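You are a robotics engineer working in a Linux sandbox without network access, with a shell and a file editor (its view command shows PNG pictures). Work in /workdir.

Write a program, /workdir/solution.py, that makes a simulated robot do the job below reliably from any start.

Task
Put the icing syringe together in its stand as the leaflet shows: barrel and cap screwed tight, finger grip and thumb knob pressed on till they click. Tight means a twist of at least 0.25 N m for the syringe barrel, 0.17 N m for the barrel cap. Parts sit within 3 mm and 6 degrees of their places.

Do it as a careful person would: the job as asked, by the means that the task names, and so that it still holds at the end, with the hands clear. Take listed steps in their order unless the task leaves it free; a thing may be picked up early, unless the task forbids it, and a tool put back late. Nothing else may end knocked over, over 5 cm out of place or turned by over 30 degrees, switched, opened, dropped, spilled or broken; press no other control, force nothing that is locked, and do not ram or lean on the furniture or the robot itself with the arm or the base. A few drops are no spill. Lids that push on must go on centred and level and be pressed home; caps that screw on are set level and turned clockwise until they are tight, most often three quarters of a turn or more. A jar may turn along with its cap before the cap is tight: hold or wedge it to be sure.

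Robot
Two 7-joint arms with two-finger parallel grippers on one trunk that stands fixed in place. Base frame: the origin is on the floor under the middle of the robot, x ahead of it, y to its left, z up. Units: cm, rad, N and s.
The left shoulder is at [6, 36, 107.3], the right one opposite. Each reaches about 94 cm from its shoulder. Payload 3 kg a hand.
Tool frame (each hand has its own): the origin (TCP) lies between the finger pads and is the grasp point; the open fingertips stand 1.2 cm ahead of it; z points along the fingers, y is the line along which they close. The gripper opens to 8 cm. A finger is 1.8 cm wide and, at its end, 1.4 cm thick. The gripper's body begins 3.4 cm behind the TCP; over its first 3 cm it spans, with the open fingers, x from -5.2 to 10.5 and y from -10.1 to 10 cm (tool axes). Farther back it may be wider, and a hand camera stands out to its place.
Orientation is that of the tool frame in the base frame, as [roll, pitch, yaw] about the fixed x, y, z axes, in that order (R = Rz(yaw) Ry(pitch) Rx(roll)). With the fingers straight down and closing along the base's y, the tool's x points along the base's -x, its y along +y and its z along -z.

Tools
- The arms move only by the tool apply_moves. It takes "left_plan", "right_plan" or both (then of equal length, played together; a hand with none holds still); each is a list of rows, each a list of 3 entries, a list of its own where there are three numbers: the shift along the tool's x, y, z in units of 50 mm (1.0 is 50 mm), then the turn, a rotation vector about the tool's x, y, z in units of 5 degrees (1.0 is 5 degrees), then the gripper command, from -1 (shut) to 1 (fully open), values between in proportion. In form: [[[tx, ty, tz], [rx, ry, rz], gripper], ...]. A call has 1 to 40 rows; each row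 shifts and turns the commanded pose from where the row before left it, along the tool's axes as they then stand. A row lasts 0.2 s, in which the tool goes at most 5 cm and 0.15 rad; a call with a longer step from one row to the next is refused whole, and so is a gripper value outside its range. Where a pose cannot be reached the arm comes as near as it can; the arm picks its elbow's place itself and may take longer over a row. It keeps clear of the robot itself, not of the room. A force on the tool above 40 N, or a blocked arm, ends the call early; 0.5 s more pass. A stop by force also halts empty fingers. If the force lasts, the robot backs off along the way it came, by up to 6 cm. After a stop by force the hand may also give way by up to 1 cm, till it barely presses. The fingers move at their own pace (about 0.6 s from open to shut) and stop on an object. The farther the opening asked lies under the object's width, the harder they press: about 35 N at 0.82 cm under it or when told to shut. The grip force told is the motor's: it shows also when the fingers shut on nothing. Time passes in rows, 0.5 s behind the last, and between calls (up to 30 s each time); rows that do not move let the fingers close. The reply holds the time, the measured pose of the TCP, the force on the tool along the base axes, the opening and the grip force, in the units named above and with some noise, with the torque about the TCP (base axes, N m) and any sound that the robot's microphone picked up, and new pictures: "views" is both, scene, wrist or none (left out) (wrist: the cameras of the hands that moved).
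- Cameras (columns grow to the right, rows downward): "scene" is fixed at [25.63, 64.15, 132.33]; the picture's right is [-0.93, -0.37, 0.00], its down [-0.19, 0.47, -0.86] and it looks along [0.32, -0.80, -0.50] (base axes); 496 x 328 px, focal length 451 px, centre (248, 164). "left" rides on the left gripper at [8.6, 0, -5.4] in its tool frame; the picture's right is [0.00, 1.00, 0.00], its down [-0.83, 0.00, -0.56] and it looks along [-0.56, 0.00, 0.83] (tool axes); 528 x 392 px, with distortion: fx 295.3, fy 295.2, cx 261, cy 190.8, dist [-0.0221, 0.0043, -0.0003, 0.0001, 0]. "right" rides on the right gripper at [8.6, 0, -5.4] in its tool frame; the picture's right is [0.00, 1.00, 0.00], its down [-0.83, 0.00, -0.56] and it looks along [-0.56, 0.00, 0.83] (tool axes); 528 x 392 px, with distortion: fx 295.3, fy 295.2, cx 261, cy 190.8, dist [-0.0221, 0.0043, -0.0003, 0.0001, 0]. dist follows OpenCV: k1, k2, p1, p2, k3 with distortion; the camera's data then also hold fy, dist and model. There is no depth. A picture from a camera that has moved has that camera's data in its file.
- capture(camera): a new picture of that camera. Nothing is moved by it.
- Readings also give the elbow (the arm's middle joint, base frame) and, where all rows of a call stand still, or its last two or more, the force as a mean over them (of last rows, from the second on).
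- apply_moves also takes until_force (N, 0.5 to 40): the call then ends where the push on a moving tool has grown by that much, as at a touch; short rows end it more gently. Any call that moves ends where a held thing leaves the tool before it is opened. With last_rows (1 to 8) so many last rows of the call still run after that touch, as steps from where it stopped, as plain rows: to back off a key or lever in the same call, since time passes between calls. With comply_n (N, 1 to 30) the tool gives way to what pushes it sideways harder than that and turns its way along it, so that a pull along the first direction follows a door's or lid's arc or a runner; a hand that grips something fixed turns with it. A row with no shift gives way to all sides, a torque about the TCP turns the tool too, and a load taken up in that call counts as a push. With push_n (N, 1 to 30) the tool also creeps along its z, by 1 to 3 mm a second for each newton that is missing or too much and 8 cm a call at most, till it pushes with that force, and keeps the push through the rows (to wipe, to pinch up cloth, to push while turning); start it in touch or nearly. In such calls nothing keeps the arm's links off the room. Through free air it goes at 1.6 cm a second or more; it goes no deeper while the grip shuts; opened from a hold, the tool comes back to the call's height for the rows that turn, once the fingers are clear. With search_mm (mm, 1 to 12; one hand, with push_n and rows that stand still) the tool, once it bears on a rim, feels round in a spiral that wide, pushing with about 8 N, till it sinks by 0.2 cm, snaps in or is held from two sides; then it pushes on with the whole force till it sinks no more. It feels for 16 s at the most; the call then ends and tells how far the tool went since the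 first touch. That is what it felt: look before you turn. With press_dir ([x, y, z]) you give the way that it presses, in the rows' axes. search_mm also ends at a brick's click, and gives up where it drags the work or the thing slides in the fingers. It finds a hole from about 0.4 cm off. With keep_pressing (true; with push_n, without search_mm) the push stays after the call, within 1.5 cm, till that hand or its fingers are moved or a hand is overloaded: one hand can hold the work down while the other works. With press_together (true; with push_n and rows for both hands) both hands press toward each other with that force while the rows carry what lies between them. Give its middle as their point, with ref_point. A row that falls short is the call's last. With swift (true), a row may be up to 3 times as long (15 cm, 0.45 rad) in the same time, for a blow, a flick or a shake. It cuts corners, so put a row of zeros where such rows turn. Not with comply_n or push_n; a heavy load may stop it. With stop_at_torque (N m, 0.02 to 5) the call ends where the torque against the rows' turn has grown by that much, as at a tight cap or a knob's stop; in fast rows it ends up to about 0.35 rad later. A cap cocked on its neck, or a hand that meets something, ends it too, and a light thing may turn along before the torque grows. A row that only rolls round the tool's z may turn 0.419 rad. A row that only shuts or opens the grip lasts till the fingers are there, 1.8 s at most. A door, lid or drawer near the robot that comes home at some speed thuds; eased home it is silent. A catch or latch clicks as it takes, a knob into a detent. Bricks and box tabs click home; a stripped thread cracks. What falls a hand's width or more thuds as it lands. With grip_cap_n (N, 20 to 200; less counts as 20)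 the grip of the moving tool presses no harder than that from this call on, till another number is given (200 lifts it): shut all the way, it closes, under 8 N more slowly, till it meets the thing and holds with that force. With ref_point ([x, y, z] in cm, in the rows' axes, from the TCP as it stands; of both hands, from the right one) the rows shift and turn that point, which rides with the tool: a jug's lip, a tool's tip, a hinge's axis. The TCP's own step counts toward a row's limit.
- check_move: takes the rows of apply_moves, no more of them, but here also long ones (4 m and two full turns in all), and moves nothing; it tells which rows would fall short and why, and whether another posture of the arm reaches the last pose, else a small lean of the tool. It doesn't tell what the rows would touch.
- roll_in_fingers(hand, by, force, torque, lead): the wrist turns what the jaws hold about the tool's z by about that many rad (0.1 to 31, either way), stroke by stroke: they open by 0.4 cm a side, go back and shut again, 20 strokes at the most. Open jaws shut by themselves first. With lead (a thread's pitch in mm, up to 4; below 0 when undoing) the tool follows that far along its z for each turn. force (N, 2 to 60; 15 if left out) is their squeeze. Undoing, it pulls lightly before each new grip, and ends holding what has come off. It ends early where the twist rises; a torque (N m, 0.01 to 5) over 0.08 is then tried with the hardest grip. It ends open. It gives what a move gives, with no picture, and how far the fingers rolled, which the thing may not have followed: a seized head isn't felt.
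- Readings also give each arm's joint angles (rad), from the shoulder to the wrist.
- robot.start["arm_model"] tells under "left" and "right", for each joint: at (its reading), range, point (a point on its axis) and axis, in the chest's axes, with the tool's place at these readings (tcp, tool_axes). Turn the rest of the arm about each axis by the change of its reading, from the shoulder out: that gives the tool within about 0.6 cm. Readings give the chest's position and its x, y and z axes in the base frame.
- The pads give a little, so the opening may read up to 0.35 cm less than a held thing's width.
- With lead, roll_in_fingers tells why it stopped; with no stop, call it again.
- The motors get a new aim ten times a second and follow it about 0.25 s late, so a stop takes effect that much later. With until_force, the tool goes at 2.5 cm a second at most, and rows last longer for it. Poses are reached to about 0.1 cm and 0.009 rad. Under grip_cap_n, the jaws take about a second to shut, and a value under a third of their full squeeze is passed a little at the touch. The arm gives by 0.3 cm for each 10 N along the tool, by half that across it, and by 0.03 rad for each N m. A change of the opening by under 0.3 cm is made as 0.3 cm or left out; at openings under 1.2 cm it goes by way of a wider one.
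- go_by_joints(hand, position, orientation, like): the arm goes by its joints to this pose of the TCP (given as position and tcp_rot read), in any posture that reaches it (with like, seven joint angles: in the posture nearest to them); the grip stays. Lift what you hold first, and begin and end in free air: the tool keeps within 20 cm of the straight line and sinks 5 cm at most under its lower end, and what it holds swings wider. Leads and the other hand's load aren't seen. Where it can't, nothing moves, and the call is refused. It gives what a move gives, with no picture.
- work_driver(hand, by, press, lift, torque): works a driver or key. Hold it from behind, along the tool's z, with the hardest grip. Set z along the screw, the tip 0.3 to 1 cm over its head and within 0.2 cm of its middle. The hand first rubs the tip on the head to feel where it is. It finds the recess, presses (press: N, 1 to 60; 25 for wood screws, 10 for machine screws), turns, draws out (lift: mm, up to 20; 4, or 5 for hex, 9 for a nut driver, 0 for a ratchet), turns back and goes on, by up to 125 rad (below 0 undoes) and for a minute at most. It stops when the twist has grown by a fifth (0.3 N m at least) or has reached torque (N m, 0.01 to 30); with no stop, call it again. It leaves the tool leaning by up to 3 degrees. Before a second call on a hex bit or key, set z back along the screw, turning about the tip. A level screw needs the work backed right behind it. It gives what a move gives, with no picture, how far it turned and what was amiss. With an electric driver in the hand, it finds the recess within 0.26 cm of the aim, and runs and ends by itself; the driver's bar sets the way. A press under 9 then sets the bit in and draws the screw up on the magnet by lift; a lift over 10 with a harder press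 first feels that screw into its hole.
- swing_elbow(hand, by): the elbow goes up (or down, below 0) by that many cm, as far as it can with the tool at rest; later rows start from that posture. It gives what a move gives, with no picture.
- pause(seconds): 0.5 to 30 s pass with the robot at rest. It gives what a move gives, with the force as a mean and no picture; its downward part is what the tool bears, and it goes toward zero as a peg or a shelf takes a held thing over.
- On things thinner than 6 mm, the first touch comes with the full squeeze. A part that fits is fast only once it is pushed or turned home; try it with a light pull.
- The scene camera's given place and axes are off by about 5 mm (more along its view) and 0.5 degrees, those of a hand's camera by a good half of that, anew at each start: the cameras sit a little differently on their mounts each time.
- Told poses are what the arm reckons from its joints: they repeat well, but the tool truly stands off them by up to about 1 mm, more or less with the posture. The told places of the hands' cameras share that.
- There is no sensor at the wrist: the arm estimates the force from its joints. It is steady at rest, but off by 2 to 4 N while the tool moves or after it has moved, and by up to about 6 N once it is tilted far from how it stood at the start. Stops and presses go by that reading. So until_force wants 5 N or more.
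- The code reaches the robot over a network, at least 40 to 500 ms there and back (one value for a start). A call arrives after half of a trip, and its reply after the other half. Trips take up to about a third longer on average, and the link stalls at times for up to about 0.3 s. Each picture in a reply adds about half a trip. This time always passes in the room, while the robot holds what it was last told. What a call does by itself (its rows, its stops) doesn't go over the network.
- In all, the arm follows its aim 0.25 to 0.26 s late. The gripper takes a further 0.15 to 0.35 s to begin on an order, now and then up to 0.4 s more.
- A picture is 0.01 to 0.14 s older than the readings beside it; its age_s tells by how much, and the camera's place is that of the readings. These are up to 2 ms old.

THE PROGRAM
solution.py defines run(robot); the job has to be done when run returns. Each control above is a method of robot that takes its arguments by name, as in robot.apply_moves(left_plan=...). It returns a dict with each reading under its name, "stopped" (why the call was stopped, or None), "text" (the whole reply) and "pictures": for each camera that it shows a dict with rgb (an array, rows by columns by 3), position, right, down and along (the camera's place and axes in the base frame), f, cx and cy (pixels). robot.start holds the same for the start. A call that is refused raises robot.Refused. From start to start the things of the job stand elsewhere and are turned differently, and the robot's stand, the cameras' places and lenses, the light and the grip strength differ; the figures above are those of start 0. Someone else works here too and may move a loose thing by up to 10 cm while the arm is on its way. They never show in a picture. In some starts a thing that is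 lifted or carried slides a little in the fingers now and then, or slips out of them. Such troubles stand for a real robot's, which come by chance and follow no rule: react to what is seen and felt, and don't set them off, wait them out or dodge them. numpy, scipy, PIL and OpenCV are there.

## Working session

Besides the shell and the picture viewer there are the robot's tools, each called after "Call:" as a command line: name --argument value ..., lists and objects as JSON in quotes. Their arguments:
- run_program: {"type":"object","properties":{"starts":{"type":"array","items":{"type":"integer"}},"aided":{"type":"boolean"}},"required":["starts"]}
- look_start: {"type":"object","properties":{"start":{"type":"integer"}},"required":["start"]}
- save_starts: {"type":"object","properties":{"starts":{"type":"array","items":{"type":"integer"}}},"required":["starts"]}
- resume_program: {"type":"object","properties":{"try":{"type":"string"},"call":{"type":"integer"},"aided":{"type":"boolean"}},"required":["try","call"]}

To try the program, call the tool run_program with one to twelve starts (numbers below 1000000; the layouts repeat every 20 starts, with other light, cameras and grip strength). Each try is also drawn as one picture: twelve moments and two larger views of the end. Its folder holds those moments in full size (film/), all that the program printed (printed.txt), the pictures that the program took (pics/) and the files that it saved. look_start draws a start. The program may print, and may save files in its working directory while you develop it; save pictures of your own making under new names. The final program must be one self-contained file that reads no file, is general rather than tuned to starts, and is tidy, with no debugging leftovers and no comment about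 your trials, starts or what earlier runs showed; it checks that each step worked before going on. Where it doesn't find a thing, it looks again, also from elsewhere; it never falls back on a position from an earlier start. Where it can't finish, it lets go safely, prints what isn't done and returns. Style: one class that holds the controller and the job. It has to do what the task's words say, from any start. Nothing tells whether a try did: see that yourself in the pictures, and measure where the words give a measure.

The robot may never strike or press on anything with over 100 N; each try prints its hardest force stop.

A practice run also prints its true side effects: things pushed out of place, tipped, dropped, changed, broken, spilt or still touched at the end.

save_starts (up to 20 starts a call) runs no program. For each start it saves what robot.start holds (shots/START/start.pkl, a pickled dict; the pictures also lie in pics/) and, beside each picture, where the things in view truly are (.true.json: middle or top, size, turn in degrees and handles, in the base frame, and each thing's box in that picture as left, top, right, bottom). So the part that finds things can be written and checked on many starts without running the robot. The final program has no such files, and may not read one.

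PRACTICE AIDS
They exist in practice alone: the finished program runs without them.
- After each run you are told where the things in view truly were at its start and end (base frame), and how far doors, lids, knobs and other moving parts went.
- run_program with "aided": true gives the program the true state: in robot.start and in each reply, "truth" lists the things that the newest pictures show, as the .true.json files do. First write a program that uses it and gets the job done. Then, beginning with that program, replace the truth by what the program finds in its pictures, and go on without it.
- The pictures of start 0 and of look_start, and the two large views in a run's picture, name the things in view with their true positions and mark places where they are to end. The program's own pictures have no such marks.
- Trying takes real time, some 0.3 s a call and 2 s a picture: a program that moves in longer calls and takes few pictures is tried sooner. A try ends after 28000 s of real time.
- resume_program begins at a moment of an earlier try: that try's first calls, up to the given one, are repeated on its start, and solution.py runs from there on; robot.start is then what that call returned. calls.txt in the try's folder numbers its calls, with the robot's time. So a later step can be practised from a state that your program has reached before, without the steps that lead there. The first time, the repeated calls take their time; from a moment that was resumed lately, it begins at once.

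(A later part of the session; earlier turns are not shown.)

```bash
cd /workdir; cat src/2_vision.py
```

```text
# ---------------------------------------------------------------- pictures

AREA = np.array([(26.0, -52.0), (92.0, 78.0)])
CELL = 0.5
CELLS = np.stack(np.meshgrid(*(np.arange(a, b, CELL) for a, b in AREA.T), indexing='ij'), -1).astype(np.float32)


def make_view(picture, camera, opening, tool, held=()):
    """A picture with its camera, and with the faces of the fingers and of the solids that they hold, which screen part of it.
    camera.mount is the measured offset of the camera from its told place."""
    told = frame(picture['position'], square([picture['right'], picture['down'], picture['along']]))
    smooth = cv2.GaussianBlur(picture['rgb'], (0, 0), 0.7)
    grain = 1.5 + 2.5 * np.median(abs(np.diff(smooth[::2, :, 1].astype(np.float32), axis=1)).clip(0.5))
    return Record(rgb=picture['rgb'], smooth=smooth, grain=grain, camera=camera, told=told, pose=told @ camera.mount, tool=tool,
                  opening=opening, screen=apply(tool, faces([*hand_solids(opening)[:2], *held])), dist=picture['dist'],
                  focus=np.array([picture['f'], picture['fy']]), centre=np.array([picture['cx'], picture['cy']]))


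def altered(record, **changes):
    return Record(**{**vars(record), **changes})


def from_tool(view):
    """The view as one of what the fingers hold, in the tool frame."""
    back = np.linalg.inv(view.tool)
    return altered(view, told=back @ view.told, pose=back @ view.pose, screen=faces(hand_solids(view.opening)[:2]))


def project(view, points):
    local = (points - view.pose[:3, 3]) @ view.pose[:3, :3]
    depth = np.maximum(local[..., 2], 1e-2)
    x, y = local[..., 0] / depth, local[..., 1] / depth
    r = np.minimum(x * x + y * y, 2)
    k1, k2, p1, p2, k3 = view.dist
    gain = 1 + r * (k1 + r * (k2 + r * k3))
    pixels = np.stack([x * gain + 2 * p1 * x * y + p2 * (r + 2 * x * x), y * gain + p1 * (r + 2 * y * y) + 2 * p2 * x * y], -1)
    return np.clip(pixels * view.focus + view.centre, -5000, 5000)


def sample(image, pixels, method=cv2.INTER_LINEAR):
    """Image values at a table of pixels; zero outside the image."""
    return cv2.remap(image, pixels.astype(np.float32), None, method)


def chroma(view):
    """Logarithms of red over green, of green over blue, and of the brightness."""
    red, green, blue = np.moveaxis(np.log(cv2.GaussianBlur(view.rgb.astype(np.float32), (0, 0), 0.9) + 4), -1, 0)
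    return np.dstack([red - green, green - blue, np.maximum(red, green)])


def wood_chroma(views):
    """The table's colour as one camera shows it: the middle of the orange pixels."""
    pixels = np.concatenate([chroma(v)[:260:3, 120:400:3].reshape(-1, 3) for v in views])
    orange = pixels[(pixels[:, 1] > 0.6 * pixels[:, 0]) & (pixels[:, 2] > np.percentile(pixels[:, 2], 30))]
    return np.median(orange[orange[:, 1] > 0.7 * np.percentile(orange[:, 1], 80)], 0)


def colour_map(view, colour):
    """How far each pixel has a colour, from 0 to 1, judged against the table's wood."""
    redder, yellower, brighter = np.moveaxis(chroma(view) - view.camera.wood, -1, 0)
    red, blue, lit = ramp(redder, 0.12, 0.28), ramp(-redder, 0.42, 0.55), ramp(brighter, -1.6, -1.1)
    other = ramp(-yellower, 0.09, 0.22)
    return {'red': red * ramp(redder - yellower, 0.3, 0.55), 'blue': blue, 'pale': other * (1 - red) * (1 - blue) * lit,
            'wood': (1 - other) * (1 - ramp(redder - yellower, 0.3, 0.55)) * lit}[colour].astype(np.float32)


def open_pixels(view, things):
    """1 where neither the hand nor one of these things is in the way."""
    mask = np.ones(view.rgb.shape[:2], np.uint8)
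    for quads in [view.screen] + [apply(t.pose, t.shape.faces) for t in things]:
        ahead = ((quads - view.pose[:3, 3]) @ view.pose[:3, 2] > 1).all(1)
        for corners in project(view, quads[ahead]).round().astype(np.int32):
            cv2.fillConvexPoly(mask, corners, 0)
    return cv2.erode(mask, np.ones((5, 5))).astype(np.float32)


def colour_layers(views, colour, things):
    """A function of the height over the table: for each cell, how far the views show the colour there, and how many see it."""
    masks = [open_pixels(v, things) for v in views]
    images, layers = [np.dstack([colour_map(v, colour) * m, m]) for v, m in zip(views, masks)], {}

    def layer(height):
        if height not in layers:
            points = np.dstack([CELLS, np.full(CELLS.shape[:2], TABLE + height, np.float32)])
            total = sum(sample(image, project(v, points)) for v, image in zip(views, images))
            layers[height] = total[..., 0] / np.maximum(total[..., 1], 0.5), total[..., 1]
        return layers[height]
    return layer


def colour_match(layer, points, ground):
    """For each cell: how well a thing made of these points, standing there, fills its colour and leaves its surround free."""
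    cells = np.round(points[:, :2] / CELL).astype(int)
    reach = abs(cells).max() + 4
    footprint = np.zeros((2 * reach + 1,) * 2, np.uint8)
    footprint[tuple((cells + reach).T)] = 1
    surround = (cv2.dilate(footprint, np.ones((3, 3)), iterations=3) - cv2.dilate(footprint, np.ones((3, 3)))).astype(np.float32)
    step = CELL * np.ceil(np.ptp(points[:, 2]) / 5)
    heights, filled, seen = np.round(points[:, 2] / step) * step, 0, 0
    for height in np.unique(heights):
        kernel = np.zeros_like(surround)
        np.add.at(kernel, tuple((cells[heights == height] + reach).T), 1 / len(points))
        share, count = layer(height)
        filled = filled + cv2.filter2D(share, -1, kernel, borderType=cv2.BORDER_CONSTANT)
        seen = seen + cv2.filter2D(np.minimum(count, 1), -1, kernel, borderType=cv2.BORDER_CONSTANT)
    return filled / np.maximum(seen, 0.7) - 0.85 * cv2.filter2D(layer(ground)[0], -1, surround / surround.sum())


def hidden(points, eye, quads):
    """Which points lie behind one of these faces."""
    corners = (quads - eye).astype(np.float32)
    normals = unit(np.cross(corners[:, 2] - corners[:, 0], corners[:, 3] - corners[:, 1]))
    depth = (normals * corners[:, 0]).sum(1)
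    corners, normals, depth = corners[depth < 0], normals[depth < 0], depth[depth < 0]
    rays = (points - eye).astype(np.float32).T
    sides = np.cross(corners, np.roll(corners, -1, 1)).reshape(-1, 3)
    within = (sides @ rays <= 0).reshape(len(corners), 4, -1).all(1)
    return (within & (normals @ rays < depth[:, None] - 0.06)).any(0)


def in_sight(points, view, others):
    """Which points lie in the picture, and behind neither the hand nor one of the other things."""
    eye, pixels, blocking = view.pose[:3, 3], project(view, points), [view.screen]
    inside = ((pixels > 6) & (pixels < np.array(view.rgb.shape[1::-1]) - 7)).all(1)
    if inside.any():
        for other in others:
            middle = apply(other.pose, other.shape.middle) - eye
            if np.linalg.norm(np.cross(unit(points[inside] - eye), middle), axis=1).min() < other.shape.radius:
                blocking.append(apply(other.pose, other.shape.faces))
        inside[inside] = ~hidden(points[inside], eye, np.concatenate(blocking))
    return inside


def outline(thing, view, others):
    """The edge points of a thing that a view should show, and what share of its edges that is."""
    eye, model = view.pose[:3, 3], thing.shape
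    front = np.einsum('ikj,ij->ik', model.normals, apply(np.linalg.inv(thing.pose), eye) - model.at) > 0
    index = np.flatnonzero((front[:, 0] != front[:, 1]) | (model.sharp & front[:, 0]))
    index = index[~hidden(apply(thing.pose, model.at[index]), eye, apply(thing.pose, model.faces))]
    shown = in_sight(apply(thing.pose, model.at[index]), view, [other for other in others if other is not thing])
    return index[shown], shown.sum() / max(len(index), 1)


def edge_offsets(thing, view, index, spread):
    """For edge points of the model: how far the picture's edge lies off (px), how sure that is, the length that each
    point stands for, and how the offset changes as the point shifts."""
    points = apply(thing.pose, thing.shape.at[index])
    pixels = project(view, points)
    slope = np.stack([project(view, points + 0.01 * axis) - pixels for axis in (X, Y, Z)], -1) / 0.01
    tangent = np.einsum('nij,nj->ni', slope, thing.shape.along[index] @ thing.pose[:3, :3].T)
    length, tangent = np.minimum(np.linalg.norm(tangent, axis=1) / 4, 1), unit(tangent)
    normal, steps = tangent[:, ::-1] * (1, -1), np.arange(-np.ceil(2 * spread + 1.5), 2 * spread + 1.6, 0.5)
    line = pixels[:, None] + normal[:, None] * steps[:, None]
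    profile = sum(sample(view.smooth, line + side * tangent[:, None], cv2.INTER_CUBIC).astype(np.float32)
                  for side in (-1.5, -0.5, 0.5, 1.5)) / 4
    change = profile[:, 2:] - profile[:, :-2]
    strength = np.sqrt((change ** 2).sum(-1) + 4 * ((change - change.mean(-1, keepdims=True)) ** 2).sum(-1))
    before, here, after = strength[:, :-2], strength[:, 1:-1], strength[:, 2:]
    offsets = steps[2:-2] + 0.25 * np.clip((after - before) / np.maximum(2 * here - before - after, 1e-3), -1, 1)
    weights = (here >= before) * (here > after) * here ** 2 / (here ** 2 + (3 * view.grain) ** 2)
    weights = weights * np.exp(-offsets ** 2 / (2 * spread ** 2))
    total = weights.sum(1)
    return ((weights * offsets).sum(1) / np.maximum(total, 1e-9), weights.max(1), length,
            np.einsum('ni,nij->nj', normal, slope))


def fit(things, views, others=(), spreads=(4, 3, 2, 1.5, 1, 0.8), cameras=()):
    """Moves the things, and the mounts of these cameras, till the models' edges lie on those in the pictures.

    thing.slack tells how far each shift (cm) and turn (degrees) may be off. Afterwards thing.match is
    the share of its edges that the pictures bear out, and thing.shown the share that they show at best."""
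    slack = np.concatenate([t.slack for t in things] + [(0.3, 0.3, 0.3, 0.4, 0.4, 0.4)] * len(cameras)).reshape(-1, 6)
    prior = 1 / (slack * ((1,) * 3 + (np.pi / 180,) * 3)).ravel() ** 2
    moved, outlines = np.zeros(len(prior)), {}
    for round_, spread in enumerate((*spreads, None)):
        if round_ in (0, 3):
            outlines = {(i, j): outline(t, v, (*things, *others)) for (i, t), (j, v) in product(enumerate(things), enumerate(views))}
        normal, pull, borne = np.diag(prior), -prior * moved, np.zeros((len(things), 2))
        for (i, j), (index, _) in outlines.items():
            if len(index) < 4:
                continue
            thing, view = things[i], views[j]
            offset, sure, length, slope = edge_offsets(thing, view, index, spread or 1.0)
            borne[i] += sure @ length, length.sum()
            points, rows = apply(thing.pose, thing.shape.at[index]), np.zeros((len(index), len(slack), 6))
            rows[:, i] = np.c_[slope, np.cross(points - apply(thing.pose, thing.shape.middle), slope)]
            for k, camera in enumerate(cameras, len(things)):
                if camera is view.camera:
                    rows[:, k] = -np.c_[slope @ view.pose[:3, :3], np.cross(points - view.pose[:3, 3], slope) @ view.pose[:3, :3]]
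            rows, weight = rows.reshape(len(index), -1), length * sure / (sure + 0.2) / (spread or 1.0) ** 2
            normal, pull = normal + rows.T @ (rows * weight[:, None]), pull + rows.T @ (weight * offset)
        if spread is None:
            break
        step = np.linalg.solve(normal, pull)
        moved, step = moved + step, step.reshape(-1, 6)
        for thing, change in zip(things, step):
            middle = apply(thing.pose, thing.shape.middle)
            thing.pose = frame(middle + change[:3], exp(change[3:])) @ frame(-middle) @ thing.pose
        for camera, change in zip(cameras, step[len(things):]):
            camera.mount = camera.mount @ frame(change[:3], exp(change[3:]))
        for view in views:
            view.pose = view.told @ view.camera.mount
    for i, thing in enumerate(things):
        thing.match = borne[i, 0] / max(borne[i, 1], 10)
        thing.shown = max(outlines[i, j][1] for j in range(len(views)))
```

```bash
cd /workdir; cat src/3_finding.py src/4_arm.py
```

```text
# ---------------------------------------------------------------- finding things

SCALE_LINES = 2.5 + 1.1 * np.arange(6)
SHAPES = {name: shape(solids, 1.2 if name == 'leaflet' else 0.45) for name, solids in SOLIDS.items()}
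# For each thing: its colour, the turn after which it looks the same, and the tilts at which it can rest.
LOOKS = {
    'stand': ('pale', 60, (0,)), 'ring': ('red', 60, (0, 180, 90)), 'cap': ('red', 0, (0, 180, 142, 90)),
    'knob': ('red', 0, (0, 180, 90)), 'seal': ('blue', 0, (0,)), 'barrel': ('pale', 0, (90, 0)),
    'plunger': ('pale', 0, (0, 95)), 'grip': ('pale', 180, (0, 82)), 'nozzle': ('pale', 0, (0, 64, 110, 180)),
}
# In the fingers the clear barrel is near enough for its scale lines to show.
HELD_SHAPES = {**SHAPES, 'barrel': shape(SOLIDS['barrel'] + [
    lathe([(1.8, z - 0.04), (1.91, z - 0.04), (1.91, z + 0.04), (1.8, z + 0.04)]) for z in SCALE_LINES])}
RESTING = (1, 1, 0.05, 0.05, 0.05, 20)
TUMBLED = (1, 1, 0.3, 6, 6, 20)
HOLDER_PEG, PEG_HEIGHT = 3.6, 4.1


def make_thing(name, pose, slack=RESTING, model=None):
    return Record(name=name, shape=model or SHAPES[name], pose=pose, slack=slack, match=1, shown=0)


def middle_of(thing):
    return apply(thing.pose, thing.shape.middle)


def difference(thing, pose):
    """How far a thing's middle has shifted from where it is in this pose, and by how many degrees it has turned."""
    swing = np.linalg.norm(log(pose[:3, :3].T @ thing.pose[:3, :3]))
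    return middle_of(thing) - apply(pose, thing.shape.middle), np.degrees(swing)


def peaks(score, count, apart):
    """Cells of the highest scores, at least apart (cm) from each other."""
    score = score.copy()
    for _ in range(count):
        cell = np.unravel_index(score.argmax(), score.shape)
        yield cell
        score[np.linalg.norm(CELLS - CELLS[cell], axis=-1) < apart] = -9


def best_of(scores):
    scores = np.array(scores)
    return scores.max(0), scores.argmax(0)


def best_guess(guesses, views, known):
    """Fits the likelier guesses to the views and returns the best; its score runs from 0 to 1."""
    for count, spreads in ((24, (4, 2.5)), (4, (3, 2, 1.5, 1, 0.8))):
        guesses = sorted(guesses, key=lambda guess: -guess.weight * guess.match)[:count]
        for guess in guesses:
            fit([guess], views, known, spreads)
            guess.score = guess.match * guess.weight * ramp(guess.shown, 0.1, 0.5)
    return max(guesses, key=lambda guess: guess.score, default=None)


def search_table(name, views, known, table, grounds, model):
    """The likeliest place of a thing on the table, apart from the known things."""
    colour, period, rests = LOOKS[name]
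    layer, guesses = colour_layers(views, colour, known), []
    for ground, tilt in product(grounds, rests):
        upright = tilt % 180 == 0
        for yaws in [range(0, period or 1, 15)] if upright else np.arange(0, 360, 15).reshape(4, -1):
            poses = []
            for yaw in yaws:
                axes = turn(Z, yaw) @ turn(X, tilt) @ turn(Z, 30 * (period == 60))
                poses.append(frame((*(-axes @ model.middle)[:2], ground - (model.skin @ axes[2]).min()), axes))
            fill, which = best_of([colour_match(layer, apply(pose, model.skin[::3]), ground) for pose in poses])
            fill[~table] = 0
            for cell, spin in product(peaks(fill, 5 if upright else 2, 3), (0, 20, 40) if period == 60 and upright else (0,)):
                if fill[cell] > max(0.2, 0.5 * fill.max()):
                    pose = frame((*CELLS[cell], TABLE)) @ poses[which[cell]] @ frame(axes=turn(Z, spin))
                    guess = make_thing(name, pose, RESTING if tilt % 90 == 0 else TUMBLED, model)
                    guess.weight = np.sqrt(fill[cell]) * (1 if tilt == rests[0] else 0.9)
                    guesses.append(guess)
    return best_guess(guesses, views, known)


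def search_stand(name, views, known, seat, reach):
    """The likeliest pose of a part that is on the stand: in its seat, or caught up to reach above it, maybe askew."""
    colour, period, _ = LOOKS[name]
    images, model, guesses = [colour_map(view, colour) for view in views], SHAPES[name], []
    leans = [np.eye(3)] + [turn(turn(Z, yaw)[0], tilt) for tilt in (12, 28) for yaw in range(0, 360, 60)]
    for lift, lean, spin in product(np.arange(0, reach, 0.5), leans, range(0, period or 1, 20)):
        pose = seat @ frame(model.middle + lift * Z, lean @ turn(Z, spin)) @ frame(-model.middle)
        guesses.append(make_thing(name, pose, TUMBLED))
    for guess in guesses:
        points = apply(guess.pose, model.skin[::len(model.skin) // 60])
        shares = np.concatenate([sample(image, project(view, points)[None])[0][in_sight(points, view, known)]
                                 for view, image in zip(views, images)])
        guess.weight = 0.9 * np.sqrt(shares.sum() / max(len(shares), 8))
        fit([guess], views, known, ())
    return best_guess(guesses, views, known)


def wood_cells(views, height=0):
    """For each cell: whether one of the views shows bare wood through it at this height, and whether any shows it at all."""
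    layers = [colour_layers([view], 'wood', ())(height) for view in views]
    return np.max([share for share, _ in layers], 0), np.max([count for _, count in layers], 0) > 0.9


def table_top(wood):
    """The cells of the table: the hull of the largest stretch of wood."""
    _, labels, sizes, _ = cv2.connectedComponentsWithStats(cv2.erode((wood > 0.7).astype(np.uint8), np.ones((3, 3))))
    stretch = (labels == 1 + sizes[1:, cv2.CC_STAT_AREA].argmax()).astype(np.uint8)
    return cv2.fillConvexPoly(stretch, cv2.convexHull(cv2.findNonZero(stretch)), 1) > 0


def find_leaflets(views, wood, seen):
    """The leaflets that stand in a row at the back of the table: no wood under them, wood in front and at their ends."""
    offsets = np.stack(np.meshgrid(*[np.arange(-52, 53) * CELL] * 2, indexing='ij'), -1)
    yaws, scores = np.arange(-114, -65, 2), []
    for yaw in yaws:
        along, back = np.moveaxis(offsets @ turn(Z, yaw)[:2, :2], -1, 0)
        inside = ((abs(along) < 20.8) & (back > -7) & (back < 5)).astype(np.float32)
        border = (abs(along) < 24) & (back > -9.25) & ((back < -5.25) | (abs(along) > 18) & (back < 0))
        scores.append(cv2.filter2D(((2 * wood - 1) * seen).astype(np.float32), -1, border * (1 - 2 * inside), borderType=0) / border.sum()
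                      - cv2.filter2D(wood, -1, inside, borderType=0) / border.sum())
    score, which = best_of(scores)
    score[abs(CELLS[..., 0] - CELLS[next(peaks(score, 1, 0))][0]) > 8] = 0
    leaflets = [make_thing('leaflet', frame((*CELLS[cell], TABLE), turn(Z, yaws[which[cell]])), (0.5, 0.5, 0.02, 0.1, 0.1, 2))
                for cell in peaks(score, 2, 42) if score[cell] > 0.1]
    if leaflets:
        outlines = [altered(v, smooth=np.dstack([200 * colour_map(v, 'wood')] * 3).astype(np.uint8), grain=15) for v in views]
        fit(leaflets, outlines, spreads=(8, 6, 4, 3, 2, 1.5, 1))
    return leaflets


def find_holder(seal, views, known):
    """The wooden block on whose peg the seal lies."""
    best = None
    for yaw in range(0, 360, 10):
        holder = make_thing('holder', frame((*seal.pose[:2, 3], TABLE), turn(Z, yaw)) @ frame((HOLDER_PEG, 0, 0)), (0.3, 0.3, 0.04, 0.3, 0.3, 5))
        fit([holder], views, known, (3, 1.5))
        if best is None or holder.match > best.match:
            best = holder
    return best


def barrel_upside(barrel, views, known):
    """Above 0 where the barrel's model has its top at the right end: the red scale lies nearer to the top."""
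    heights, vote = np.arange(1.4, 8.61, 0.05), 0
    lines = np.cos(2 * np.pi * (heights - SCALE_LINES[0]) / 1.1) * (abs(heights - SCALE_LINES.mean()) < 3.3)
    for view in views:
        eye, (redness, clear) = apply(np.linalg.inv(barrel.pose), view.pose[:3, 3]), (chroma(view)[..., 0], open_pixels(view, known))
        around = np.radians(heading(eye) + np.arange(-40, 41, 5))[:, None]
        pixels = project(view, apply(barrel.pose, np.stack(np.broadcast_arrays(1.9 * np.cos(around), 1.9 * np.sin(around), heights), -1)))
        if sample(clear, pixels).mean() > 0.95:
            profile = sample(redness, pixels).mean(0)
            vote += (profile - cv2.blur(profile[None], (22, 1))[0]) @ (lines - lines[::-1])
    return vote


# ---------------------------------------------------------------- room for the arm

SIDE = {'left': 1, 'right': -1}
DOWN = np.diag([-1.0, 1, -1])
CAMERA_PLACE, CAMERA_AXIS = np.array([8.6, 0, -5.4]), np.array([-0.56, 0, 0.83])
MAP_CORNER, MAP_CELL, MAP_SIZE = np.array([15.0, -70.0]), 0.25, (360, 640)
MARGINS = (0.25, 0.75, 1.25, 2.25)


def make_arm(start, hand):
    model, chest = start['arm_model'][hand], np.array(start['chest position'])
    return Record(side=SIDE[hand], zero=np.array(model['at']), limits=np.array(model['range']),
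                  points=np.array(model['point']) + chest, axes=unit(np.array(model['axis'])),
                  tool=frame(np.array(model['tcp']) + chest, square(model['tool_axes'])))


def forward(arm, joints):
    """For rows of joint angles: the tool's poses, and the joints' points and axes."""
    pose, points, axes = frame(np.zeros((len(joints), 3))), [], []
    for point, axis, change in zip(arm.points, arm.axes, (joints - arm.zero).T):
        points.append(pose[:, :3, :3] @ point + pose[:, :3, 3])
        axes.append(pose[:, :3, :3] @ axis)
        spin = exp(change[:, None] * axis)
        pose = pose @ frame(point - spin @ point, spin)
    return pose @ arm.tool, np.stack(points, 1), np.stack(axes, 1)


def postures(arm, joints, start, goals):
    """Follows the straight ways from one stance to many by damped least squares.
    Returns for each goal the joint angles, what is still missing, and points along the wrist and the forearm."""
    joints = np.tile(joints, (len(goals), 1))
    for share in np.minimum(np.arange(2, 27) // 2 / 8, 1):
        poses, (tool, points, axes) = pose_of(start + share * (goals - start)), forward(arm, joints)
        error = np.c_[(poses - tool)[:, :3, 3] / 30, log(poses[:, :3, :3] @ tool[:, :3, :3].swapaxes(1, 2))]
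        slope = np.concatenate([np.cross(axes, tool[:, None, :3, 3] - points) / 30, axes], 2)
        step = (slope @ np.linalg.solve(slope.swapaxes(1, 2) @ slope + 0.002 * np.eye(6), error[..., None]))[..., 0]
        joints = np.clip(joints + step / np.maximum(1, abs(step).max(1, keepdims=True) / 0.4), *arm.limits.T)
    elbow, wrist = points[:, 3], points[:, 4]
    bar = wrist - 8.5 * arm.side * axes[:, 5]  # the forearm's bar lies on the inner side of the wrist
    links = np.concatenate([np.linspace(wrist, elbow, 8), np.linspace(bar, (wrist + elbow) / 2, 4)])
    return joints, np.linalg.norm(error, axis=1), links


def wrist_room(arm, joints):
    """How far the last joint can still roll the tool clockwise, and how far back."""
    room = np.degrees([joints[..., 6] - arm.limits[6, 0], arm.limits[6, 1] - joints[..., 6]])
    return room[::-1] if arm.axes[6] @ arm.tool[:3, 2] > 0 else room


def stance(arm, poses):
    """Poses as position, lean from the vertical (two parts of a rotation vector) and yaw within the wrist's range."""
    ahead = poses[..., :3, 2]
    lean = unit(np.cross(-Z, ahead)) * np.arccos(np.clip(-ahead[..., 2:], -1, 1))
    level = exp(-lean) @ poses[..., :3, :3]
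    centre = heading((poses[..., :3, 3] - arm.points[0]).T) - 45 * arm.side
    yaw = centre + wrap(heading(-level[..., 0].T) - centre)
    return np.concatenate([poses[..., :3, 3], lean[..., :2], np.radians(yaw)[..., None]], -1)


def pose_of(stances):
    return frame(stances[..., :3], exp(stances[..., [3, 4, 4]] * (1, 1, 0)) @ exp(stances[..., 5:] * Z) @ DOWN)


def paced(corners, step):
    """Stances along a chain of corners, after the first, a row apart: at most step cm or a small turn."""
    change = np.diff(corners, axis=0)
    rows = np.maximum(np.linalg.norm(change[:, :3], axis=1) / step, (np.hypot(*change.T[3:5]) + abs(change[:, 5])) / 0.135)
    at = np.r_[0, np.cumsum(rows + 1e-9)]
    return np.column_stack([np.interp(np.linspace(0, at[-1], int(at[-1]) + 2)[1:], at, column) for column in corners.T])


def arch(heights, slope):
    """The lowest curve over these heights that rises and falls once, by at most slope from each to the next."""
    steps = np.arange(len(heights))
    heights = (heights - slope * abs(steps[:, None] - steps)).max(1)
    return np.minimum(np.maximum.accumulate(heights), np.maximum.accumulate(heights[::-1])[::-1])


def pointing_down(position, yaw, tilt=0):
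    """Tool pose: at yaw 0 the camera is on the robot's side; a tilt above 0 points the fingers away from it."""
    return frame(position, turn(Z, yaw) @ turn(Y, -np.asarray(tilt, float)) @ DOWN)


def raised(poses, by):
    return frame((0, 0, by)) @ poses


def spun(poses, point, degrees):
    """Poses turned about the vertical through a point."""
    return frame(point, turn(Z, degrees)) @ frame(-np.asarray(point)) @ poses


def map_cells(points):
    index = ((points[..., :2] - MAP_CORNER) / MAP_CELL + 0.5).astype(np.int32)
    return index[..., 0].clip(0, MAP_SIZE[0] - 1), index[..., 1].clip(0, MAP_SIZE[1] - 1)


def height_map(things, under=None):
    heights = np.full(MAP_SIZE, TABLE, np.float32) if under is None else under.copy()
    for thing in things:
        points = apply(thing.pose, thing.shape.skin)
        np.maximum.at(heights, map_cells(points), points[:, 2])
    return heights


def widened(heights, margin):
    """The map with everything that stands on the table grown by a margin."""
    size = 2 * int(round(margin / MAP_CELL)) + 1
    grown = cv2.dilate(heights, cv2.getStructuringElement(cv2.MORPH_ELLIPSE, (size, size)))
    return np.where(grown > TABLE + 0.05, grown + margin, np.float32(TABLE + 0.05))


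def hand_cloud(opening):
    solids = hand_solids(opening)
    return np.concatenate([skin(solids[:2], 0.45), skin(solids[2:6], 0.9), skin(solids[6:], 1.4)]).astype(np.float32)


def headroom(poses, cloud, maps):
    """For each map and each pose: how far the cloud stays above the map."""
    room = np.zeros((len(maps), len(poses)))
    for first in range(0, len(poses), 100):
        part = poses[first:first + 100].astype(np.float32)
        points = cloud @ part[:, :3, :3].swapaxes(1, 2) + part[:, None, :3, 3]
        cells = map_cells(points)
        room[:, first:first + 100] = [(points[..., 2] - heights[cells]).min(1) for heights in maps]
    return room


def clearance(poses, cloud, maps):
    """For each pose, how many of the maps the cloud stays above."""
    return (headroom(poses, cloud, maps) > 0).sum(0)


def link_room(links, heights):
    """For each posture: how far the wrist and the forearm stay above a map."""
    return (links[..., 2] - 6.5 - cv2.dilate(heights, np.ones((45, 45)))[map_cells(links)]).min(0)


def brushes(poses, opening, thing):
    """For each pose: whether the hand would touch a thing on its way down to it."""
    points = apply(thing.pose, thing.shape.skin[::3])
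    points = (points - np.arange(0, 5, 0.4)[:, None, None] * Z).reshape(-1, 3).astype(np.float32)
    boxes = np.array([(solid.min((0, 1)) - 0.12, solid.max((0, 1)) + 0.12) for solid in hand_solids(opening)[:6]], np.float32)
    touched = []
    for pose in poses.astype(np.float32):
        x, y, z = ((points - pose[:3, 3]) @ pose[:3, :3]).T.copy()
        touched.append(any(((z > a[2]) & (z < b[2]) & (y > a[1]) & (y < b[1]) & (x > a[0]) & (x < b[0])).any() for a, b in boxes))
    return np.array(touched, bool)
```

```bash
cd /workdir; sed -n 1,420p src/5_job.py
```

```text
# ---------------------------------------------------------------- the job

def part(seat, mouth, holds, squeeze, slant=0, touch=6, short=0.35, play=0.28, shut=0):
    """seat, mouth: heights of its bottom over the table when it is home, and when it can first meet the rest.
    holds: (height of the gripped spot, how far the TCP stays behind it, width); the first is the one to put it in with,
    at up to slant degrees off its axis. The fingers close with the force squeeze, to the opening shut at the least.
    It goes down till the force touch, and may then be short of its seat by short; when its step is done, by play."""
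    return Record(seat=seat, mouth=mouth, holds=holds, squeeze=squeeze, slant=slant, touch=touch, short=short,
                  play=play, shut=shut)


PARTS = {  # in the leaflet's order
    'ring': part(5.6, 6.5, [(1.65, 0.75, 5.0), (1.05, 0.6, 5.0)], 30, slant=30, touch=8),
    'nozzle': part(3.0, 6.0, [(5.2, 0.75, 2.08), (4.6, 0.5, 2.08)], 25, slant=75, short=1.4),
    'seal': part(6.3, 8.7, [(0.4, 1.0, 3.95)], 20, touch=24, short=2.7, play=1.55, shut=3.6),  # the barrel drives it home
    'barrel': part(6.87, 8.7, [(8.5, 0.5, 3.94), (7.0, 0.4, 3.94)], 32, short=1.75),
    'plunger': part(8.7, 16.9, [(11.4, 0.3, 1.0), (7.0, 0.5, 1.0), (4.5, 0.4, 1.0)], 25),
    'cap': part(15.7, 22.2, [(2.45, 0.85, 2.0), (0.8, 0.6, 5.0)], 200, short=1.1),
    'grip': part(17.3, 22.2, [(0.85, 0.85, 3.0)], 200, short=0.7),
    'knob': part(21.2, 22.2, [(1.0, 0.5, 2.8)], 200, short=0.6),
}
SNAPPED = ('grip', 'knob')
THREAD, PITCH = 900, 0.3  # degrees from where a thread takes to where it is home; its rise in one turn
FINGER_GAP = 1.2
SURE, FAIR = 0.48, 0.33  # shares of a model's edges that a picture bears out


class SyringeJob:
    """One hand works at a time while the other is parked. A step that fails raises RuntimeError and is tried again."""

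    def __init__(self, robot):
        self.robot, self.now = robot, robot.start
        self.arms = {hand: make_arm(robot.start, hand) for hand in SIDE}
        self.cameras = {hand: Record(mount=np.eye(4), wood=None) for hand in SIDE}
        self.openings, self.hand = dict.fromkeys(SIDE, 8.0), 'right'
        self.things, self.leaflets, self.table, self.backdrop = {}, [], None, height_map(())
        self.load, self.carried, self.seated, self.fastened = None, set(), {}, set()
        self.turned = {'barrel': 0, 'cap': 0}
        self.failures, self.chance = 0, np.random.default_rng(0)

    # ------------------------------------------------------------ moving

    def reading(self, name):
        return np.array(self.now[f'{self.hand}_{name}'])

    def tool(self, hand=None):
        hand = hand or self.hand
        return frame(self.now[hand + '_position'], Rotation.from_euler('xyz', self.now[hand + '_tcp_rot']).as_matrix())

    def rows(self, poses):
        steps = np.linalg.inv([self.tool(), *poses[:-1]]) @ poses
        grip = self.openings[self.hand] / 4 - 1
        return [[(s[:3, 3] / 5).tolist(), (np.degrees(log(s[:3, :3])) / 5).tolist(), grip] for s in steps]

    def rolls(self, degrees, count):
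        """Rows that turn the tool about its own z; above 0 that is clockwise."""
        return [[[0, 0, 0], [0, 0, float(degrees) / count / 5], self.openings[self.hand] / 4 - 1]] * count

    def send(self, rows, **options):
        self.now = self.robot.apply_moves(**{self.hand + '_plan': rows}, **options)
        if self.load and not self.holding(self.load.width):
            name, self.load = self.load.name, None
            raise RuntimeError(f'the {name} slipped out of the fingers')

    def holding(self, width):
        return self.reading('gripper_force') > 4 and -0.25 - 0.08 * width < self.reading('opening') - width < 0.3

    def line(self, start, goal, step):
        """Poses after start up to goal, a row apart."""
        return pose_of(paced(stance(self.arms[self.hand], np.array([start, goal])), step))

    def move(self, poses):
        for first in range(0, len(poses), 40):
            chunk = poses[first:first + 40]
            self.send(self.rows(chunk))
            miss = np.linalg.inv(chunk[-1]) @ self.tool()
            if self.now['stopped'] or np.linalg.norm(miss[:3, 3]) > 1.5 or np.linalg.norm(log(miss[:3, :3])) > 0.06:
                raise RuntimeError('the arm did not get where it was sent')

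    def rise(self, by):
        """Straight up, slowly at first."""
        clear = raised(self.tool(), 1.5)
        self.move(np.concatenate([self.line(self.tool(), clear, 0.8), self.line(clear, raised(clear, by - 1.5), 3)]))

    def settle(self, goal):
        """Goes to a pose closely; a last short step downward takes the joints out of their dead band."""
        for _ in range(3):
            self.move(np.concatenate([self.line(self.tool(), raised(goal, 0.3), 2.5), [goal]]))
            if np.linalg.norm((self.tool() - goal)[:3, 3] * (1, 1, 0.25)) < 0.065:
                return

    def descend(self, goal, force):
        """Goes down gently, till the goal or till it bears with this force."""
        poses = self.line(self.tool(), goal, 0.4)
        for first in range(0, len(poses), 40):
            self.send(self.rows(poses[first:first + 40]), until_force=force)
            if self.now['stopped']:
                return

    def push(self, rows, force, **options):
        """Plays rows while pressing straight down."""
        self.send(rows, push_n=force, press_dir=(-self.tool()[2, :3]).tolist(), **options)

    def set_opening(self, opening):
        self.load, self.openings[self.hand] = None, min(float(opening), 8.0)
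        self.send(self.rolls(0, 1))

    def close_on(self, width, squeeze, shut=0):
        opening, self.openings[self.hand] = self.openings[self.hand], shut
        self.send(self.rolls(0, 1), grip_cap_n=squeeze)
        if not self.holding(width):
            self.set_opening(opening)
            raise RuntimeError('the fingers did not close on the part')

    def maps(self, without=(), margins=MARGINS):
        heights = height_map([t for name, t in self.things.items() if name not in without], self.backdrop)
        return [widened(heights, margin) for margin in margins]

    def cloud(self):
        """Points on the hand and its load, in the tool frame."""
        if not self.load:
            return hand_cloud(self.openings[self.hand])
        load = apply(self.load.hold, SHAPES[self.load.name].skin[::2])
        return np.concatenate([hand_cloud(self.load.width), load]).astype(np.float32)

    def rate(self, hand, poses, cloud, maps, reserve=0):
        """What each pose costs in room, joint margins and way to go; infinite where it cannot be taken.
        reserve is how far the wrist must then still be able to turn clockwise."""
        cost = np.array([np.inf, 3, 1.2, 0.4, 0])[clearance(poses, cloud, maps)]
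        free, arm = np.flatnonzero(cost < np.inf), self.arms[hand]
        if len(free):
            start, goals = stance(arm, self.tool(hand)), stance(arm, poses[free])
            joints, missing, links = postures(arm, self.now[hand + '_joint angles'], start, goals)
            margin = np.minimum(joints - arm.limits[:, 0], arm.limits[:, 1] - joints - (0, 0, 0, 0.1, 0, 0, 0)).min(1)
            margin = np.minimum(margin, np.radians(wrist_room(arm, joints)[0] - reserve))
            usable = (missing < 0.003) & (margin > 0.1) & (link_room(links, maps[0]) > 0)
            cost[free] += np.where(usable, 6 * ramp(-margin, -0.5, 0) ** 2, np.inf)
            cost[free] += 0.2 * abs(goals[:, 5] - start[5]) + 0.05 * np.maximum(0, -arm.side * goals[:, 1] - 10)
        return cost + self.failures * self.chance.random(len(poses))

    def cheapest(self, poses, cost):
        if cost.min() == np.inf:
            raise RuntimeError('there is no room for the hand')
        return poses[cost.argmin()]

    def travel(self, goal):
        """Goes to a pose, straight or round by the table's front, rising over what is in the way. A load is carried low."""
        arm, cloud = self.arms[self.hand], self.cloud()
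        start, end = stance(arm, np.array([self.tool(), goal]))
        for heights, front in product(self.maps(margins=(2.25, 1.25)), (np.inf, 42)):
            corners = np.array([start, start, end, end])
            corners[1:3, 0] = np.minimum(corners[1:3, 0], front)
            way = np.array([start, *paced(corners, 1.2)])
            if self.load:
                way[1:-1, 2] = min(start[2], end[2])
            room = np.minimum(headroom(pose_of(way), cloud, [np.maximum(heights, TABLE + 2)])[0],
                              link_room(postures(arm, self.reading('joint angles'), start, way)[2], heights) + 1)
            way[:, 2] = arch(way[:, 2] - np.minimum(room, 0), 1.2)
            if way[:, 2].max() > max(118, start[2] + 1, end[2] + 1):
                continue
            poses = pose_of(paced(np.array([start, *way, end]), 3.5 if self.load else 4.3))
            sparse = poses[::-1][::len(poses) // 40 + 1][::-1]
            if 'fall short' not in self.robot.check_move(**{self.hand + '_plan': self.rows(sparse)})['text']:
                return self.move(poses)
        raise RuntimeError('there is no clear way for the arm')

    def park(self):
        side = SIDE[self.hand]
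        self.travel(pointing_down((36, 44 * side, 108), -40 * side))

    def use(self, hand):
        if hand != self.hand:
            self.park()
            self.hand = hand

    # ------------------------------------------------------------ looking

    def look(self):
        picture = self.robot.capture(camera=self.hand)['pictures'][self.hand]
        held = [apply(self.load.hold, solid) for solid in SOLIDS[self.load.name]] if self.load else []
        return make_view(picture, self.cameras[self.hand], float(self.reading('opening')), self.tool(), held)

    def look_twice(self, pose, point):
        """Two views of a point under the hand: one from turned aside, and one from over this pose."""
        cloud, maps, lifts = self.cloud(), self.maps(), np.array([0, 3, 6, 10])
        above = np.array([raised(pose, lift) for lift in lifts])
        last = self.cheapest(above, self.rate(self.hand, above, cloud, maps) + 0.1 * lifts)
        choices = np.array(list(product((80, -80, 55, -55, 30, -30), lifts)))
        aside = np.array([raised(spun(pose, point, spin), lift) for spin, lift in choices])
        cost = self.rate(self.hand, aside, cloud, maps) + 40 / abs(choices[:, 0]) + 0.1 * choices[:, 1]
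        views = []
        for goal in [aside[cost.argmin()], last] if cost.min() < np.inf else [last]:
            self.travel(goal)
            views.append(self.look())
        return views

    def look_round(self, point, distance, count):
        """Views of a point from well different sides."""
        yaws, tilts = np.array(list(product(range(0, 360, 20), (-10, -25)))).T
        poses = pointing_down((0, 0, 0), yaws, tilts)
        poses[:, :3, 3] = point - poses[:, :3, :3] @ (CAMERA_PLACE + distance * CAMERA_AXIS)
        cost, chosen, views = self.rate(self.hand, poses, self.cloud(), self.maps()), [], []
        while len(chosen) < count and cost.min() < np.inf:
            chosen.append(cost.argmin())
            cost[abs(wrap(yaws - yaws[chosen[-1]])) < 70] = np.inf
        now, then = (stance(self.arms[self.hand], p)[..., 5] for p in (self.tool(), poses[chosen]))
        for i in np.argsort(then)[::1 if not chosen or now < then.mean() else -1]:
            self.travel(poses[chosen[i]])
            views.append(self.look())
        return views

    def look_at_stand(self):
        """Two views from over the stand, in which it is measured anew."""
        for _ in range(3):
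            if 'stand' not in self.things:
                self.find('stand')
            stand = self.things['stand']
            over = apply(stand.pose, (stand.shape.skin[:, 2].max() + 6) * Z)
            poses = pointing_down(over, heading(-self.tool()[:3, 0]) + np.arange(0, 360, 30))
            views = self.look_twice(self.cheapest(poses, self.rate(self.hand, poses, self.cloud(), self.maps())), over)
            if self.track('stand', views):
                return views
        raise RuntimeError('the stand is not where it seemed to be')

    def sweep(self):
        """Views of the whole table from above, with both hands."""
        views = []
        for hand in sorted(SIDE, key=lambda hand: hand != self.hand):
            self.use(hand)
            self.openings[hand] = 8.0
            for y in (50, 34, 18, 2) if hand == 'left' else (-36, -20, -4, 12):
                self.travel(pointing_down((53, y, 110), -90 * SIDE[hand], -22) @ frame(-CAMERA_PLACE))
                views.append(self.look())
        return views

    def others(self, name):
        return self.leaflets + [t for other, t in self.things.items() if other != name and (name, other) != ('seal', 'holder')]

    def search(self, name, views, least=FAIR):
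        """Looks for a thing in these views and notes its place; tells whether it is there."""
        known, grounds = self.others(name), (PEG_HEIGHT, 0) if name == 'seal' else (0,)
        found = [search_table(name, views, known, self.table, grounds, self.stack_shape() if name == 'stand' else SHAPES[name])]
        if name in self.carried and 'stand' in self.things:
            spec = PARTS[name]
            found.append(search_stand(name, views, known, self.seat_pose(name, 0), min(spec.mouth - spec.seat, 3) + 1.6))
        found = [thing for thing in found if thing and thing.match > least and thing.score > 0.6 * FAIR]
        if found:
            self.things[name] = max(found, key=lambda thing: thing.score)
            self.complete(name, views)
        return bool(found)

    def complete(self, name, views):
        """What the outline alone does not tell: the barrel's top end, and how the seal's holder lies."""
        thing, holder = self.things[name], self.things.get('holder')
        if name == 'barrel' and barrel_upside(thing, views, self.others(name)) < -1:
            thing.pose = thing.pose @ frame((0, 0, 10), turn(X, 180))
        if name == 'seal' and abs(middle_of(thing)[2] - 0.3 - TABLE - PEG_HEIGHT) < 0.4:
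            if not holder or np.linalg.norm((apply(holder.pose, -HOLDER_PEG * X) - thing.pose[:3, 3])[:2]) > 1:
                self.things['holder'] = find_holder(thing, views, self.others('holder'))

    def find(self, name):
        """Looks for a thing whose place is not known: round the hand, then over the whole table."""
        self.things.pop(name, None)
        if not self.load:
            self.openings[self.hand] = 8.0
        views = self.look_round(self.tool()[:3, 3] * (1, 1, 0) + TABLE * Z, 42 if self.load else 34, 3)
        self.review(views)
        if self.search(name, views):
            return
        if self.load:
            self.lay_aside()
        views += self.sweep()
        self.review(views)
        if not self.search(name, views):
            raise RuntimeError(f'the {name} is not to be seen')

    def review(self, views, but=None):
        """Checks the things that these views show well, and looks anew for those that are no longer in their places."""
        gone = []
        for name, thing in self.things.items():
            if name not in ('holder', but):
                trial = altered(thing)
                fit([trial], views, self.others(name), (3, 1.5))
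                if trial.shown > 0.7 and trial.match < 0.8 * FAIR:
                    gone.append(name)
        for name in gone:
            self.search(name, views, SURE)

    def track(self, name, views):
        """Measures a thing in close views; tells whether it was where it had been thought to be."""
        thing = self.things[name]
        before = thing.pose
        fit([thing], views, self.others(name), (7, 4.5, 3, 2, 1.5, 1, 0.8))
        if thing.match < SURE and not self.search(name, views, max(thing.match + 0.03, FAIR)) and thing.match < FAIR:
            self.find(name)
            return False
        self.complete(name, views)
        self.review(views, but=name)
        thing = self.things[name]
        thing.pose = aligned(thing.pose, before, LOOKS[name][1])
        shift, swing = difference(thing, before)
        return np.linalg.norm(shift) < 0.8 and swing < 17

    def check_hold(self, views):
        """Measures how the load sits in the fingers, for it may have slid or swung."""
        load, views, trials = self.load, [from_tool(view) for view in views], []
        downward = unit(-self.tool()[2, :3] * (1, 0, 1))
        for swing, slide in product((0, 12, -12, 25, -25), (0, 0.35, 0.7, 1.2)):
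            pose = frame(slide * downward, turn(Y, swing)) @ load.hold
            trials.append(make_thing(load.name, pose, (0.2, 0.02, 0.2, 0.3, 3, 0.3), HELD_SHAPES[load.name]))
            fit(trials[-1:], views, (), (6, 4, 3, 2, 1.5, 1))
        best = max(trials, key=lambda trial: trial.match + 0.06 * (trial is trials[0]))
        best.pose = aligned(best.pose, load.hold, LOOKS[load.name][1])
        shift, swing = difference(best, load.hold)
        if best.match > FAIR and (np.linalg.norm(shift) > 0.22 or swing > 2.5):
            load.hold = best.pose

    def survey(self):
        """Finds the table, the leaflets and the parts, and measures how the cameras sit on the hands."""
        self.hand = 'right'
        self.use('left')
        views = self.sweep()
        for camera in self.cameras.values():
            camera.wood = wood_chroma([v for v in views if v.camera is camera])
        self.map_room(views)
        if not self.search('stand', views, 0.2):
            self.find('stand')
        for name in ('ring', 'cap', 'knob'):
            self.search(name, views, 0.2)
        close = []
        for hand in ('right', 'left'):
            self.use(hand)
            close += self.look_round(self.things['stand'].pose[:3, 3] + 4 * Z, 23, 3)
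        for _ in range(2):
            fit(list(self.things.values()), views + close, self.leaflets, (5, 4, 3, 2, 1.5, 1, 0.8), list(self.cameras.values()))
        if self.things['stand'].match < 0.9 * SURE:
            raise RuntimeError('the views of the stand do not agree')
        self.things = {'stand': self.things['stand']}
        for name in ('ring', 'cap', 'knob', 'barrel', 'plunger', 'grip', 'nozzle', 'seal'):
            self.search(name, views)
        self.map_room(views)

    def map_room(self, views):
        """The table's top, and a height map of what is not part of the job: leaflets, wall and clutter."""
        wood, seen = wood_cells(views)
        self.table, self.leaflets = table_top(wood), find_leaflets(views, wood, seen)
        heights = cv2.morphologyEx(height_map(self.leaflets), cv2.MORPH_CLOSE, np.ones((3, 3)))
        for leaflet in self.leaflets:
            heights[map_cells(leaflet.pose[:3, 3] + 7.25 * X)[0]:] = TABLE + 100
        known = widened(height_map(self.things.values(), heights), 2)[map_cells(CELLS)] > TABLE + 1
        clutter = (cv2.erode(self.table.astype(np.uint8), np.ones((5, 5))) > 0) & seen & (wood < 0.4) & ~known
        for height in np.arange(1.5, 12, 1.5):
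            cells = map_cells(CELLS[clutter])
            heights[cells] = np.maximum(heights[cells], TABLE + height + 0.5)
            clutter &= wood_cells(views, height)[0] < 0.4
        self.backdrop = heights

    # ------------------------------------------------------------ taking parts up

    def grasps(self, name, tight):
        """The ways to pinch a part across its axis from above, cheapest first.
        For a tight spot they are sampled more densely, with the fingers less open, and also askew: the part then turns
        into line as they close."""
        thing, period = self.things[name], LOOKS[name][1]
        spins = np.arange(0, 360, period) + (30 if period == 60 else 0) if period else heading(thing.pose[2]) + np.arange(0, 360, 15)
        grid = np.array(list(product(range(-165, 181, 15), spins, [0])) * (40 if tight and period else 6 if tight else 1), float)
        slants, spins, backs = (grid + tight * self.chance.uniform(-1, 1, grid.shape) * (7.5, 0 if period else 7.5, 0.2)).T
        maps, found = self.maps([name]), []
        for (kind, (height, behind, width)), skew in product(enumerate(PARTS[name].holds), (0, 10, -10, 20, -20) if tight else [0]):
            opening = width / np.cos(np.radians(skew)) + 1.9 * np.tan(np.radians(abs(skew))) + (0.9 if tight else FINGER_GAP)
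            grasps = frame(height * Z, turn(Z, spins) @ turn(Y, slants) @ DOWN) @ frame(-(behind + backs[:, None]) * Z)
            poses = spun(thing.pose @ grasps, apply(thing.pose, height * Z), skew)
            index = np.flatnonzero((poses[:, 2, 2] < -0.3) & (abs(poses[:, 2, 1]) < 0.55))
            index = index[clearance(poses[index], hand_cloud(opening), maps[:1]) > 0][:150]
            index = index[~brushes(poses[index], opening, thing)]
            for hand in SIDE:
                cost = self.rate(hand, poses[index], hand_cloud(opening), maps) + 0.3 * (hand != self.hand)
                cost += 6 * abs(poses[index, 2, 1]) + 2 * (1 + poses[index, 2, 2]) + abs(skew) / 20
                found += [Record(hand=hand, hold=np.linalg.inv(grasps[i]), approach=np.linalg.inv(thing.pose) @ poses[i], kind=kind,
                                 slant=abs(slants[i]), width=width, opening=opening, cost=c, rest=None)
                          for i, c in zip(index, cost) if c < np.inf]
        return sorted(found, key=lambda grasp: grasp.cost)

    def seat_pose(self, name, spin):
        """Where a part belongs, turned by spin about the stand's axis."""
        stand, spec = self.things['stand'].pose, PARTS[name]
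        return frame((*apply(stand, 6 * Z)[:2], TABLE + spec.seat), turn(Z, heading(stand[:3, 0]) + spin))

    def seat_spin(self, name, hand, hold, width):
        """The best turn at which a hand can put in a part held like this, and its cost."""
        spins, spec = np.arange(0, 360, LOOKS[name][1] or 15), PARTS[name]
        if name == 'grip':  # its wings go across two flats, as near as can be to the way the leaflet shows them
            spins = spins + 60 * round((90 - heading(self.things['stand'].pose[:3, 0])) / 60)
        poses = np.array([raised(self.seat_pose(name, spin), max(1, spec.short)) for spin in spins]) @ np.linalg.inv(hold)
        cloud, maps = hand_cloud(width + FINGER_GAP), self.maps(['stand', name])
        cost = self.rate(hand, poses, cloud, maps, 170 if name in self.turned else 0)
        cost += self.rate(hand, raised(poses, spec.mouth - spec.seat + 1.5), cloud, maps)
        cost[clearance(poses, cloud, [widened(height_map([self.things['stand']]), 0.25)]) == 0] = np.inf
        return spins[cost.argmin()], cost.min() / 2

    def free_spots(self, name):
        """Places on the table with room round them, near the stand, and what each costs."""
        taken = self.maps([name], [0.25])[0][map_cells(CELLS)] > TABLE + 0.2
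        room = cv2.distanceTransform((~taken).astype(np.uint8), cv2.DIST_L2, 5) * CELL
        inland = cv2.distanceTransform(self.table.astype(np.uint8), cv2.DIST_L2, 5) * CELL
        stand = self.things['stand'].pose[:2, 3] if 'stand' in self.things else self.tool()[:2, 3]
        score = np.minimum(room, 9) + np.minimum(inland, 7) - 0.1 * np.linalg.norm(CELLS - stand, axis=-1)
        score -= 6 * ramp(CELLS[..., 0], 55, 75)
        score[(room < 4) | (inland < 4)] = -9
        return [(CELLS[cell], (score.max() - score[cell]) / 3) for cell in peaks(score, 6, 6) if score[cell] > -9]

    def rest_pose(self, name, hand, hold, width, tilt, spots):
        """The best pose in which a hand can set down a part held like this, tilted so about the fingers' line, and its cost."""
        axes = turn(Z, np.arange(0, 360, 20))[:, None] @ turn(Y, [tilt, -tilt] if tilt else [0]) @ turn(Z, 90 - heading(hold[1]))
        axes, model = axes.reshape(-1, 3, 3), SHAPES[name]
        shifts = np.c_[-(axes @ model.middle)[:, :2], np.full(len(axes), TABLE - (model.skin @ axes[0, 2]).min())]
        rests = np.concatenate([frame(shifts + (*spot, 0), axes) for spot, _ in spots])
        poses = rests @ np.linalg.inv(hold)
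```

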